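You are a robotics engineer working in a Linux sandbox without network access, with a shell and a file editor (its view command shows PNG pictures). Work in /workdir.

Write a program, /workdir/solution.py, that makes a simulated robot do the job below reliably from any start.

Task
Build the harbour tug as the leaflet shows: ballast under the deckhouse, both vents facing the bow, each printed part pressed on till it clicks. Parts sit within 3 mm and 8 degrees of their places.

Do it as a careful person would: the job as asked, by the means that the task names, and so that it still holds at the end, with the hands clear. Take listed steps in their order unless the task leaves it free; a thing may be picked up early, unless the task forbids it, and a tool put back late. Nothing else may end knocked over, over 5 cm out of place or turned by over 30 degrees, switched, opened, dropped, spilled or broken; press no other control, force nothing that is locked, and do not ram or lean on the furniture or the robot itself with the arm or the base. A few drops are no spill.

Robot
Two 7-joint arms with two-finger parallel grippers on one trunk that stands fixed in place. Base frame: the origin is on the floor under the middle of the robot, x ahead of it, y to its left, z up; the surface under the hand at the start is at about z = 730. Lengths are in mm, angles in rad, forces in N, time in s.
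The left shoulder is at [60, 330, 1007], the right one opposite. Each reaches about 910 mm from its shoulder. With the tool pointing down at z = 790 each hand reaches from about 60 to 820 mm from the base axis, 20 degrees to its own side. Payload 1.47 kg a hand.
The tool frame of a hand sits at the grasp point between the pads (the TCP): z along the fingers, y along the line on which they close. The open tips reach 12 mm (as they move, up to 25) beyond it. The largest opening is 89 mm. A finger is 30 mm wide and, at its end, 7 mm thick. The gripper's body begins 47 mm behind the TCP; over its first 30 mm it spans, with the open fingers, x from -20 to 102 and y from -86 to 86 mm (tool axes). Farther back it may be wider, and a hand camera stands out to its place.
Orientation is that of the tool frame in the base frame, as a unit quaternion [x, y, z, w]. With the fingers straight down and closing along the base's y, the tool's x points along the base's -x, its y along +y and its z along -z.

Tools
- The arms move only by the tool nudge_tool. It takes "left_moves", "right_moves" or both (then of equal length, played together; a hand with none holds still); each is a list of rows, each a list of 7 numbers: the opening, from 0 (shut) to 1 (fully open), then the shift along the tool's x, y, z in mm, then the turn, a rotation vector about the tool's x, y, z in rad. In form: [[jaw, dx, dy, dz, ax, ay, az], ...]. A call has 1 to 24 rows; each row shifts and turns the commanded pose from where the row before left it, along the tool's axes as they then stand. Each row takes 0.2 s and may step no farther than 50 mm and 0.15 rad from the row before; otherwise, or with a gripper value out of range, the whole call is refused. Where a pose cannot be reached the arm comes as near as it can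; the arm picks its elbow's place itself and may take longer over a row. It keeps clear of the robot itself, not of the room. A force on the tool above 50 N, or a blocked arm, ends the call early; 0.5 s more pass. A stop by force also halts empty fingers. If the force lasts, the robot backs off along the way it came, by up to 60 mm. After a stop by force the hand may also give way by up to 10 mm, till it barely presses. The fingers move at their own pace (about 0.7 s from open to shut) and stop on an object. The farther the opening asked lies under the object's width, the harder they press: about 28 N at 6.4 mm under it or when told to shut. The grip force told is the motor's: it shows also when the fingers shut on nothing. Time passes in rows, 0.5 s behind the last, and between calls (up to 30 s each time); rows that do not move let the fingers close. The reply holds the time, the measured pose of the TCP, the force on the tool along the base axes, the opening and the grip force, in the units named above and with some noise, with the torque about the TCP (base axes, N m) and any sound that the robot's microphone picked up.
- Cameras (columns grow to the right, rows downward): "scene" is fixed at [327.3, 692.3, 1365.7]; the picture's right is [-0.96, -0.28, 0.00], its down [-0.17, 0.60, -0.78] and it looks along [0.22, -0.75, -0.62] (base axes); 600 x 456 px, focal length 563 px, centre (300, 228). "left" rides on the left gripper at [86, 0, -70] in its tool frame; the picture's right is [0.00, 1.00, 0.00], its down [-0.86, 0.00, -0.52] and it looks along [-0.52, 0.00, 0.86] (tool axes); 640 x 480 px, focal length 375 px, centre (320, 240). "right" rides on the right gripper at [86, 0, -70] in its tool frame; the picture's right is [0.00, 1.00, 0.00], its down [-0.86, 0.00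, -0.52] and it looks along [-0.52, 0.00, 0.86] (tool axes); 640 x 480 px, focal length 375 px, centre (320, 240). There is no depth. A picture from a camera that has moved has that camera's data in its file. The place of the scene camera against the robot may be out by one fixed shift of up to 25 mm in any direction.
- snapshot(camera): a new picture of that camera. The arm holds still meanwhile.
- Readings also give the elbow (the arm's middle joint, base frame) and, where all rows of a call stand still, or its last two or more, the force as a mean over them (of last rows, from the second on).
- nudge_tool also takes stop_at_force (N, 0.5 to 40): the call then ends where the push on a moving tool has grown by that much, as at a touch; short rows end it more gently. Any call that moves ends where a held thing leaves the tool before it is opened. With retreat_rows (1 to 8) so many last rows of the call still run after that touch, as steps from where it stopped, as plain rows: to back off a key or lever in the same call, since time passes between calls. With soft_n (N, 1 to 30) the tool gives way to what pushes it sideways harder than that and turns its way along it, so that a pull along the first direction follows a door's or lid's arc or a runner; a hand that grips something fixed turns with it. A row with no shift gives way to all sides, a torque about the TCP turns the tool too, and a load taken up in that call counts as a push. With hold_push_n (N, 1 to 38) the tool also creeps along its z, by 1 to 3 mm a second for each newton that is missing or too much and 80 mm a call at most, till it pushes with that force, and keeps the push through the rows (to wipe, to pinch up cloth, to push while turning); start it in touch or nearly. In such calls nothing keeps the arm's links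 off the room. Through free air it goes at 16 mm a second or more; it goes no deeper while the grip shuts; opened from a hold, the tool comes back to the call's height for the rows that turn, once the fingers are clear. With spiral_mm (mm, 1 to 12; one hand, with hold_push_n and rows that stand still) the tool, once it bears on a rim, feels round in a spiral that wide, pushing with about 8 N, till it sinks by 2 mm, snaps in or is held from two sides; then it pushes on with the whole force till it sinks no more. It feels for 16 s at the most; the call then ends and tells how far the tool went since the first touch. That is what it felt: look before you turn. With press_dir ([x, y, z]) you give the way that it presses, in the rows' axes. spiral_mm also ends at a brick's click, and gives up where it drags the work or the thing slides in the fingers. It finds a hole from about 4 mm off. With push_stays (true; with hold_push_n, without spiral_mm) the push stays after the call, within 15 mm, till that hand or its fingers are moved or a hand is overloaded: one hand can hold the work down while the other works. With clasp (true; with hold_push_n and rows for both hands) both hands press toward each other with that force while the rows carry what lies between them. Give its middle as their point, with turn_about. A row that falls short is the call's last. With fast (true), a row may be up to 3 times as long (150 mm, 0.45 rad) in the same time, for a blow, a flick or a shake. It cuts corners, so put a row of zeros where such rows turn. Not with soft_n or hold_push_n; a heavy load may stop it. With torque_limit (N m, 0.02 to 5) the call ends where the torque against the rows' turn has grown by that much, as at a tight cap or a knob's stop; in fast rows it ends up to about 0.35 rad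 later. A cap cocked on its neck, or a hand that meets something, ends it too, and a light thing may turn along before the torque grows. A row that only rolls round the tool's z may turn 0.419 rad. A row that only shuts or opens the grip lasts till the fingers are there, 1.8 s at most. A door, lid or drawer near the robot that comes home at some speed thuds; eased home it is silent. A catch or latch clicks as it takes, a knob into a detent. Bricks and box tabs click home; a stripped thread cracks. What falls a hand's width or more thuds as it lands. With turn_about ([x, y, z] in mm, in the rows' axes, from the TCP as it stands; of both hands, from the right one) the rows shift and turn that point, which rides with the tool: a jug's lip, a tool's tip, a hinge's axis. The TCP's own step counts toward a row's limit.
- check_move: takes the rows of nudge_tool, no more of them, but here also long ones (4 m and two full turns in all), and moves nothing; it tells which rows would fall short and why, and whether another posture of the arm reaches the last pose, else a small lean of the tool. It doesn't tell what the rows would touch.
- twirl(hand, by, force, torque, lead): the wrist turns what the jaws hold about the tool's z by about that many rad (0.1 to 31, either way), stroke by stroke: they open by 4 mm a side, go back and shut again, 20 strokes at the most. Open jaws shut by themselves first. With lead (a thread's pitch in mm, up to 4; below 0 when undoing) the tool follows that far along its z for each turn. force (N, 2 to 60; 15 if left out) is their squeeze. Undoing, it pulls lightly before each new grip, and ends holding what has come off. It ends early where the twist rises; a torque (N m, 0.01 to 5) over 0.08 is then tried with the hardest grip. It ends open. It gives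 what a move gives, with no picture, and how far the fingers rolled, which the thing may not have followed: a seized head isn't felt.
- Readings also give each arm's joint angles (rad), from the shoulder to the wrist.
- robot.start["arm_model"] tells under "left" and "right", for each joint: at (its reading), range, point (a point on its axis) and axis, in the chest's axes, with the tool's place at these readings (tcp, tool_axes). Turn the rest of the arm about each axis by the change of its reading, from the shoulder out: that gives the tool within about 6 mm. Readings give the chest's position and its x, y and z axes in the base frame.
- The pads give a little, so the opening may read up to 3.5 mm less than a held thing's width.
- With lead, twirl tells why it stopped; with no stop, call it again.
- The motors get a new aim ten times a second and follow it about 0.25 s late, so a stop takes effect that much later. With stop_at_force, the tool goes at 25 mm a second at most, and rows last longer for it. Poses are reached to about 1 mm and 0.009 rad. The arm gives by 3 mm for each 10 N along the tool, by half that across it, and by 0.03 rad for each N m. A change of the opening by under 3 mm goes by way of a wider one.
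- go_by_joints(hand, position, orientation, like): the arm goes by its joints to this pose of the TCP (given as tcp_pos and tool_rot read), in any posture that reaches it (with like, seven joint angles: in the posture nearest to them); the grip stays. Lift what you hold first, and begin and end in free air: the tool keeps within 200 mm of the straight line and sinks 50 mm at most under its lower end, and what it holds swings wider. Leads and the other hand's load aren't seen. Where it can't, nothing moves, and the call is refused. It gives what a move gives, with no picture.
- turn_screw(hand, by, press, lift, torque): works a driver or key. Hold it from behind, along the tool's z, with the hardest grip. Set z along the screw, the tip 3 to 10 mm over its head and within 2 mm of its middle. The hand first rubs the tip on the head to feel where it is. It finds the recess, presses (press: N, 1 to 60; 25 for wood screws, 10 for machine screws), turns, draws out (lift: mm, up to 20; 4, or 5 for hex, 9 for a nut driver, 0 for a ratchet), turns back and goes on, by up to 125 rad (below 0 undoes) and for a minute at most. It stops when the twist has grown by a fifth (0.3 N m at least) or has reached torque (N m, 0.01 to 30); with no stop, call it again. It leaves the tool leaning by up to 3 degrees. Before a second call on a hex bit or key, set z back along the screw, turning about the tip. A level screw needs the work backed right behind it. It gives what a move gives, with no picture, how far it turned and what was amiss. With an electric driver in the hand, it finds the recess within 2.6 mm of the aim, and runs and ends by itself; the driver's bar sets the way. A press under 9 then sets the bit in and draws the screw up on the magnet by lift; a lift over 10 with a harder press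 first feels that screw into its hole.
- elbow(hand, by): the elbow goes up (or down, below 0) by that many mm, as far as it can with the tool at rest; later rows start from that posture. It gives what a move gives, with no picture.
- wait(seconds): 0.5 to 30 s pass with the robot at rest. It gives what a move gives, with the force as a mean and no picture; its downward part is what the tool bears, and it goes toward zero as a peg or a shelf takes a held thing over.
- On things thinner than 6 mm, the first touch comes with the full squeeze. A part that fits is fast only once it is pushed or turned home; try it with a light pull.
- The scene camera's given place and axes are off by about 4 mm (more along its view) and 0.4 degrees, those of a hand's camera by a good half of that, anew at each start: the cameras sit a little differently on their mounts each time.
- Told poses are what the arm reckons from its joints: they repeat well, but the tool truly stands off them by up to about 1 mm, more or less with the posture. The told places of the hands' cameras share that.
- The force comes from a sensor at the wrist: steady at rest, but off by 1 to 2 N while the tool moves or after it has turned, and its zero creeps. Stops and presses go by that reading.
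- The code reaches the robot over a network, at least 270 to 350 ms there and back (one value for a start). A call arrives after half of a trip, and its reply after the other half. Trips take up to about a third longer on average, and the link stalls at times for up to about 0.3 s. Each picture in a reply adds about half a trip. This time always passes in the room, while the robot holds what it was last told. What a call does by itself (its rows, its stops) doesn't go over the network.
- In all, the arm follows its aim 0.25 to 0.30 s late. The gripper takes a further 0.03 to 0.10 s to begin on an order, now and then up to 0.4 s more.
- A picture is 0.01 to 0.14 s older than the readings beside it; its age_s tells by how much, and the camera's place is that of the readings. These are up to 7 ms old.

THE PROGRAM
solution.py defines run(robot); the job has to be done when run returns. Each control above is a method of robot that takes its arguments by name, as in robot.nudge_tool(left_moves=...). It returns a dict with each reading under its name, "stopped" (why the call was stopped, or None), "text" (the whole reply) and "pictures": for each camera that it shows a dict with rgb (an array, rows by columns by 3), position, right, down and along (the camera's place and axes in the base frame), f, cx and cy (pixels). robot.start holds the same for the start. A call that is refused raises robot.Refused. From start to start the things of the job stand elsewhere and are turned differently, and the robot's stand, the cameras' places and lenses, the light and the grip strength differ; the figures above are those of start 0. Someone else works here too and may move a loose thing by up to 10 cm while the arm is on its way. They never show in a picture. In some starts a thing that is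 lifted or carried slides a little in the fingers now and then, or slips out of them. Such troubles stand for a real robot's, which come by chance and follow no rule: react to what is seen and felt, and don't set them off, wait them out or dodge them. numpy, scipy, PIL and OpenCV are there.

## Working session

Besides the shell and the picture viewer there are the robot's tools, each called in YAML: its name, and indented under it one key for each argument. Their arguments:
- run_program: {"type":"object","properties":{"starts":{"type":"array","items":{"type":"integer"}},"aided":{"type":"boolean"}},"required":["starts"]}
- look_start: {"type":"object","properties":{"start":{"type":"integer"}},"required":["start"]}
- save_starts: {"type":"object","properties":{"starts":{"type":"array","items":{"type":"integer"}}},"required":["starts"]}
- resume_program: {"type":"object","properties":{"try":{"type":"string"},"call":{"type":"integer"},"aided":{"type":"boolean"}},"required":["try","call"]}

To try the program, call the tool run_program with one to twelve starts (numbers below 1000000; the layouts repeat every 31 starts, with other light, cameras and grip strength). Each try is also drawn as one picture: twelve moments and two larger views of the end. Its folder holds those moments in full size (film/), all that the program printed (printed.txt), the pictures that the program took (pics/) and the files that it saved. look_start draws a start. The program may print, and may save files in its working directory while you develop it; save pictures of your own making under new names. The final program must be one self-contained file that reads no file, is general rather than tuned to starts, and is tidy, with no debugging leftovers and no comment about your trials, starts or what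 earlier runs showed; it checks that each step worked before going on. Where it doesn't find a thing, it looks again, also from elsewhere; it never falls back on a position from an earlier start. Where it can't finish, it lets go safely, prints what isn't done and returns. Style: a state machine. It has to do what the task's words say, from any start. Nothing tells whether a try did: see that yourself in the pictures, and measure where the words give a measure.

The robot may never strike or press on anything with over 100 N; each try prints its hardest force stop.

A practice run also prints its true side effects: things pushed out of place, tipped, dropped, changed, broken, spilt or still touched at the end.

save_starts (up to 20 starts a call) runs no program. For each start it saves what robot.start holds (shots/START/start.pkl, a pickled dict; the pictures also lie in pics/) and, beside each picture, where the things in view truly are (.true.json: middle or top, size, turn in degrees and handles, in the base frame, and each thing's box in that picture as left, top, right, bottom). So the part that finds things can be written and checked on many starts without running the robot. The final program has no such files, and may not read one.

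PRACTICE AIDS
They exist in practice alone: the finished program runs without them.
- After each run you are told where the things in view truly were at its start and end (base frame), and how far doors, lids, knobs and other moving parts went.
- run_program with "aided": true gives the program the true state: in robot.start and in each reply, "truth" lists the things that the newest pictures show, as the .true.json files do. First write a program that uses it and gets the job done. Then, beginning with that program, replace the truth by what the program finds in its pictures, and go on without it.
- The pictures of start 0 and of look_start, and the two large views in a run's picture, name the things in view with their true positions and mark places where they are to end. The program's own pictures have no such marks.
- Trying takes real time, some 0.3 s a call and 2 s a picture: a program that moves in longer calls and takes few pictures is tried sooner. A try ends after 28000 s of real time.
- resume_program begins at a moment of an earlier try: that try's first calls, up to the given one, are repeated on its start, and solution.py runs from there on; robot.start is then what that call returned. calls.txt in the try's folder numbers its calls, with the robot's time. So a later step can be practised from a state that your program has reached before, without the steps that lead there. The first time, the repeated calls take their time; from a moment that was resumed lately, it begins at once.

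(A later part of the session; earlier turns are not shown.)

View /workdir/dev/m1.png

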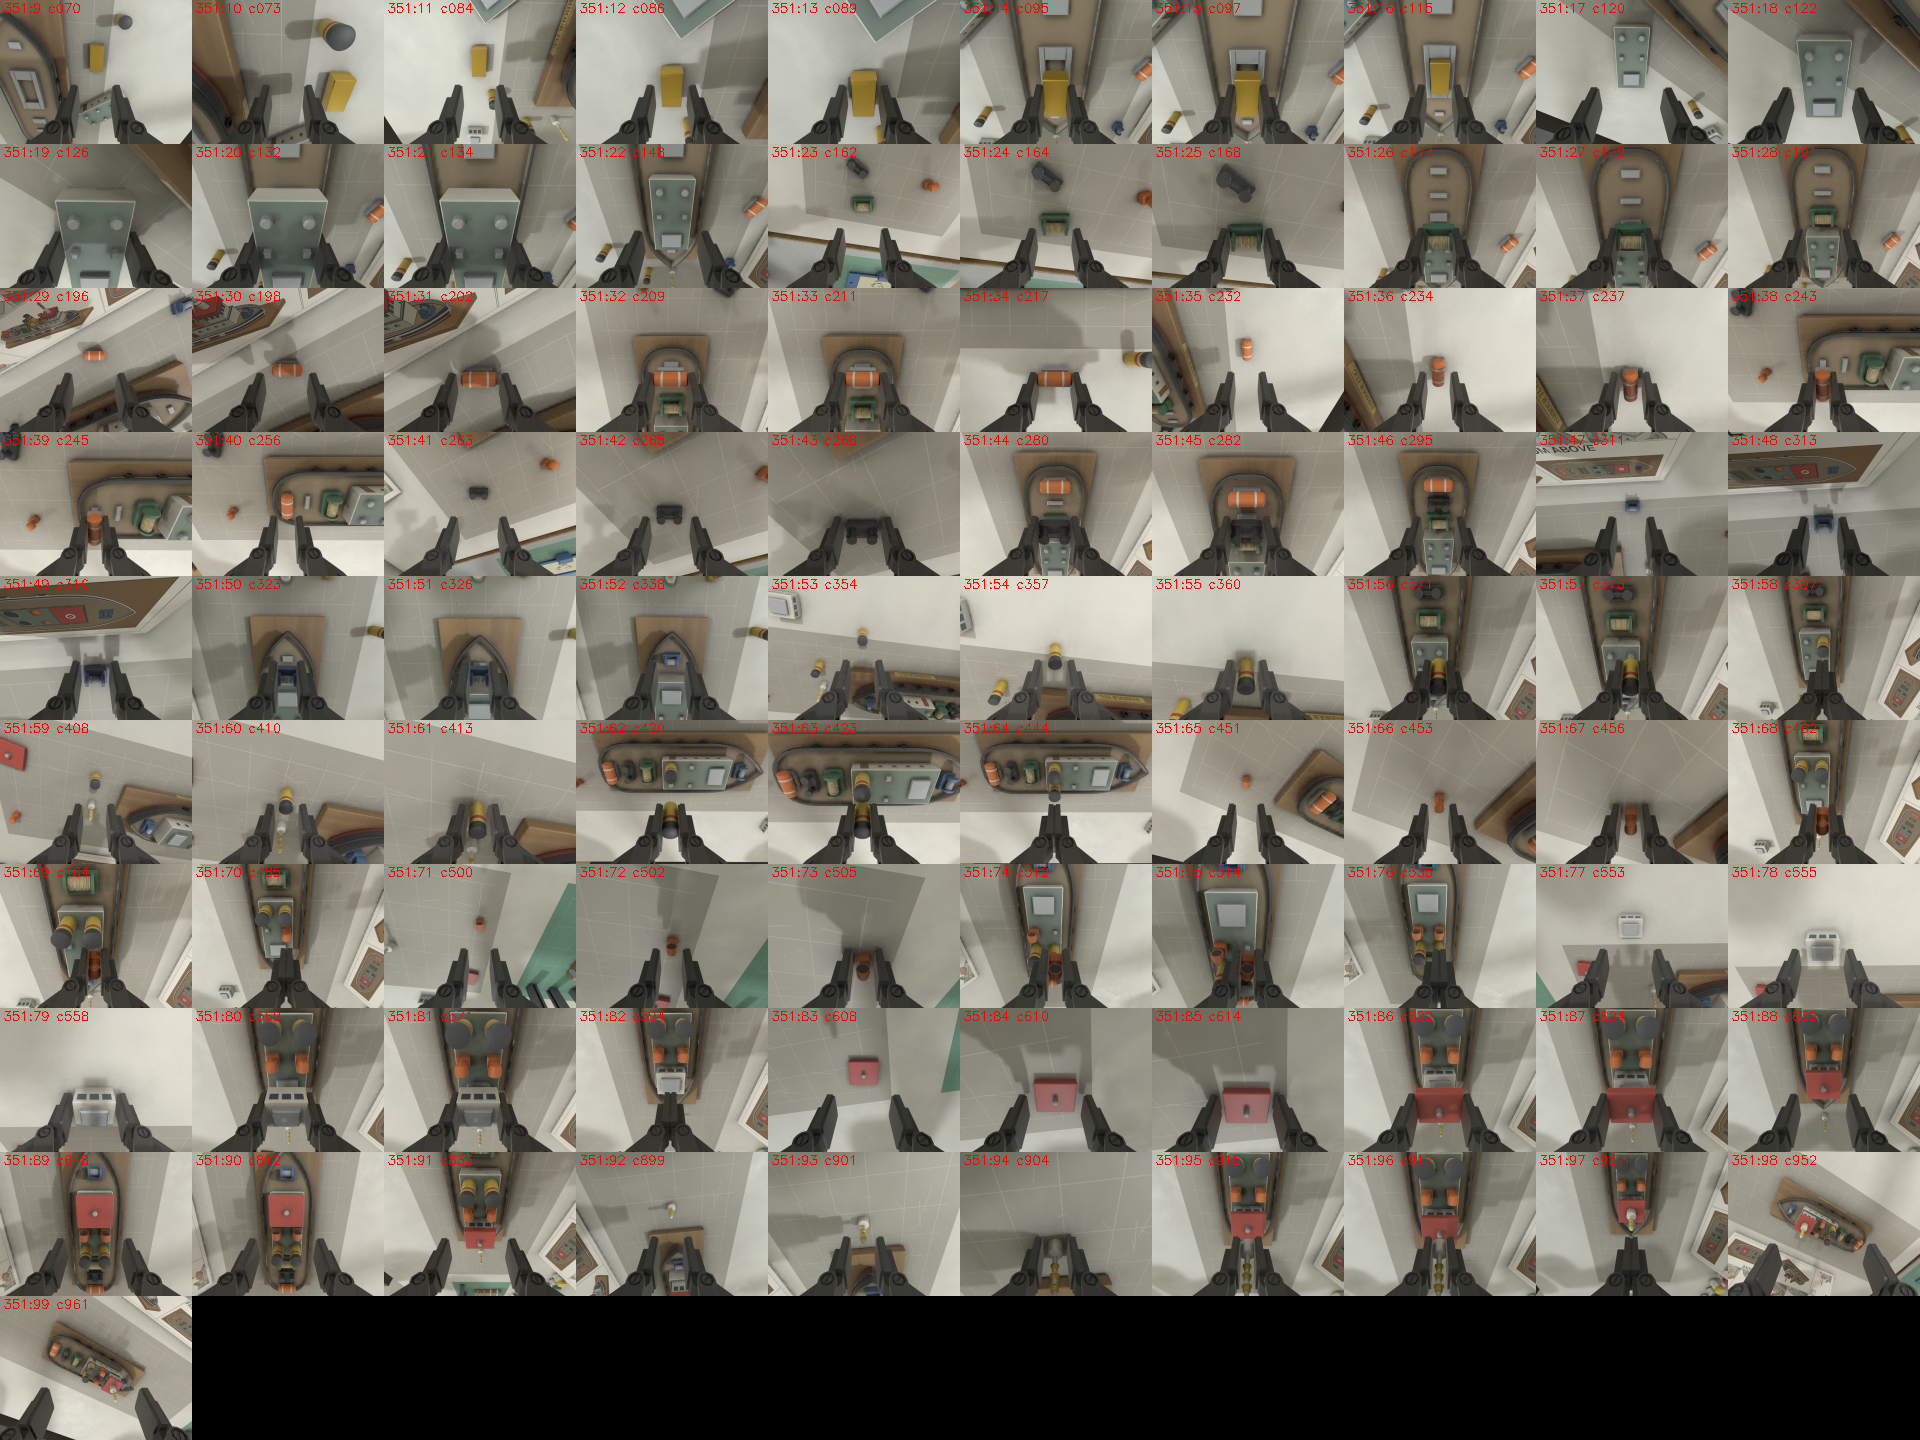

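View /workdir/dev/m2.png

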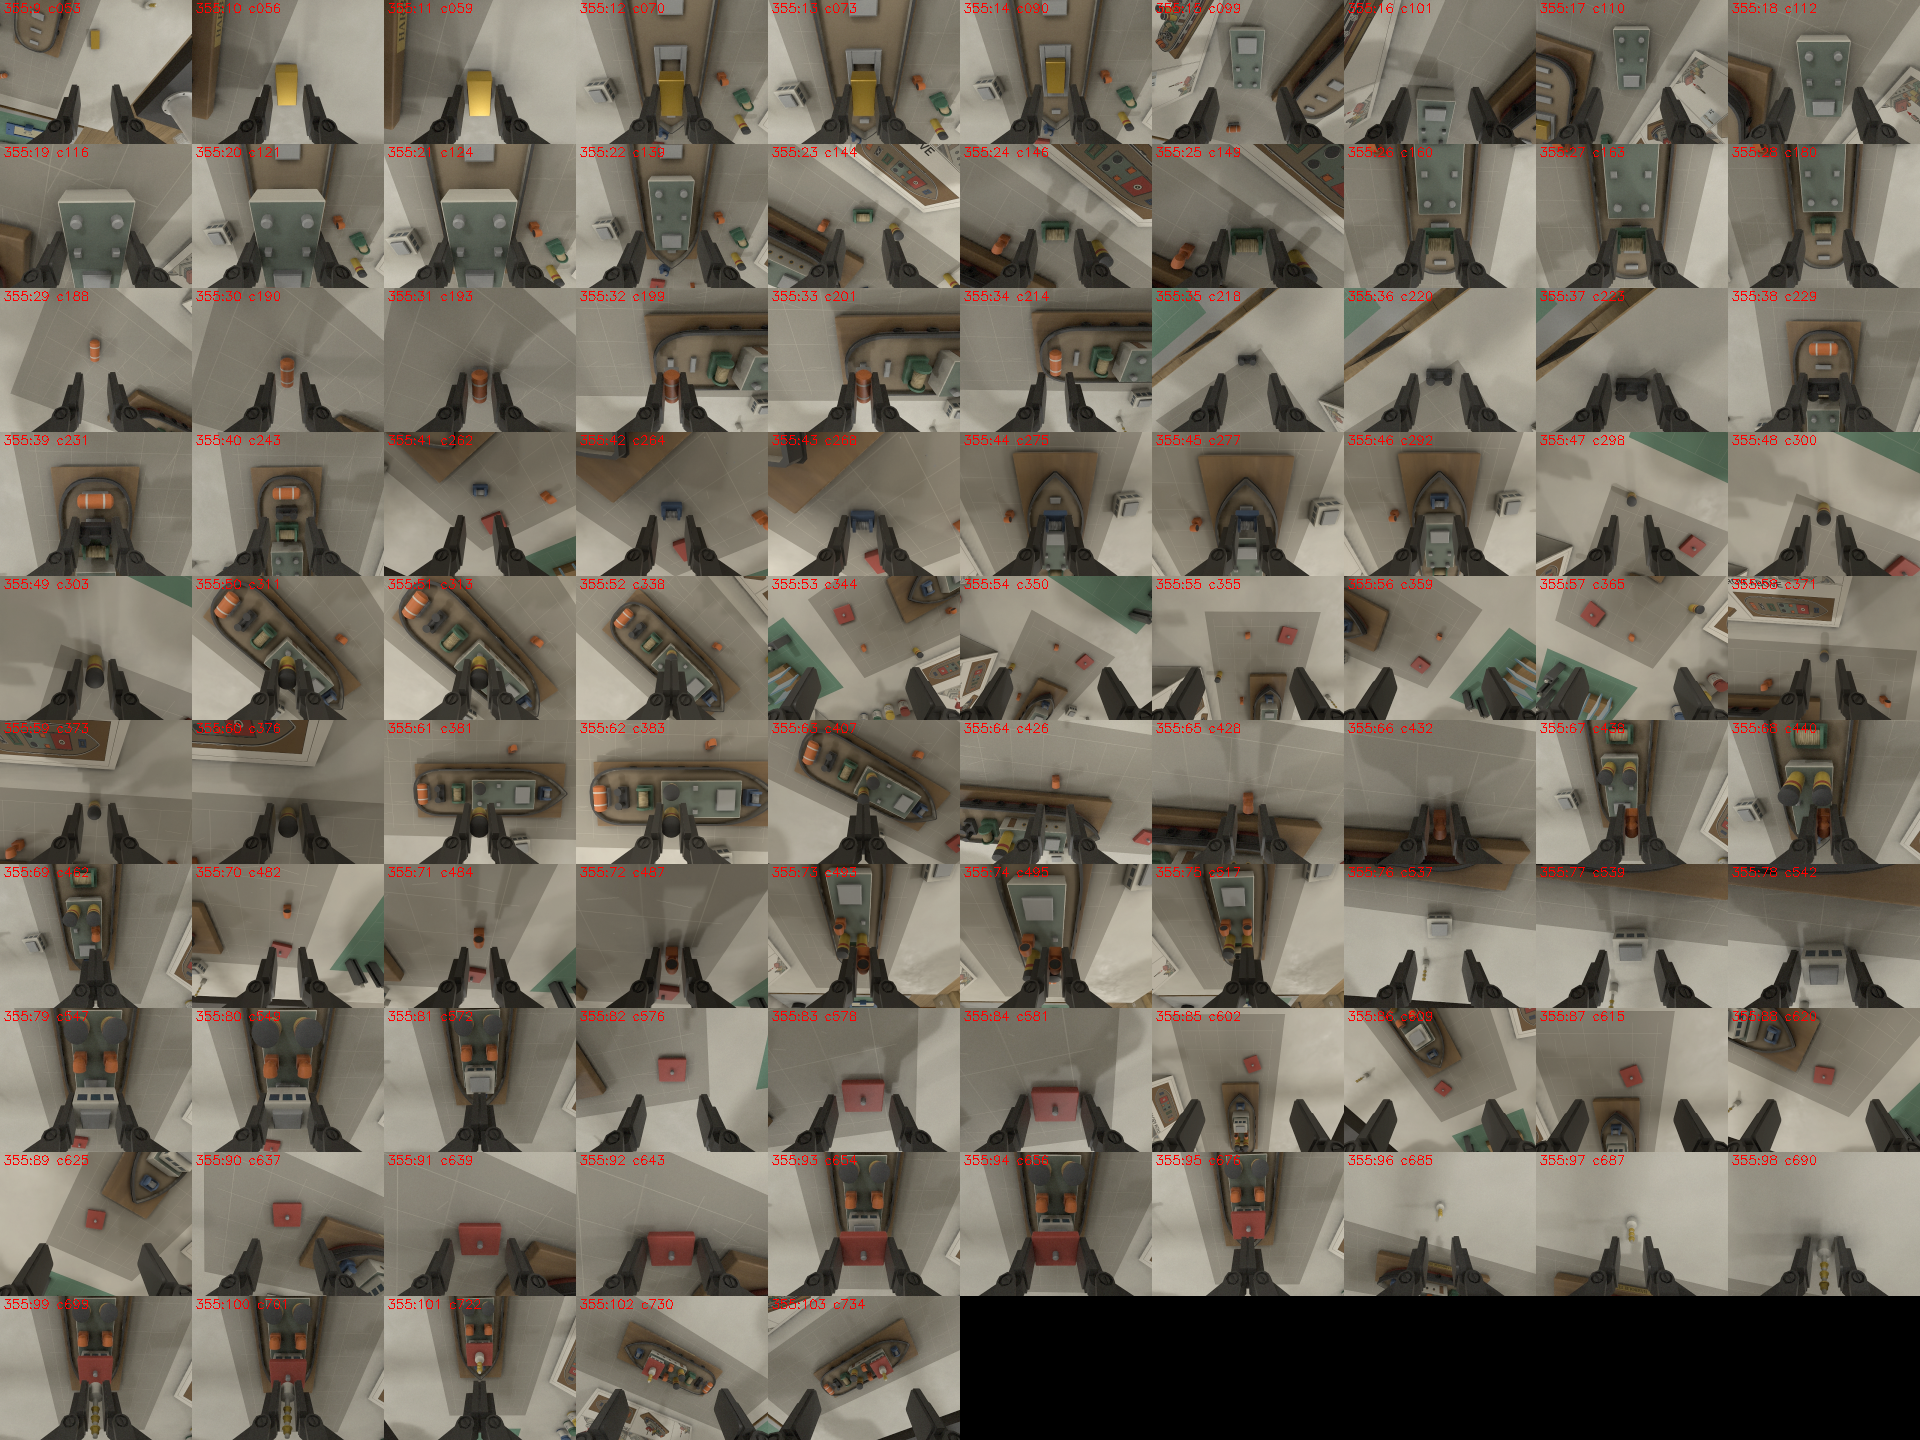

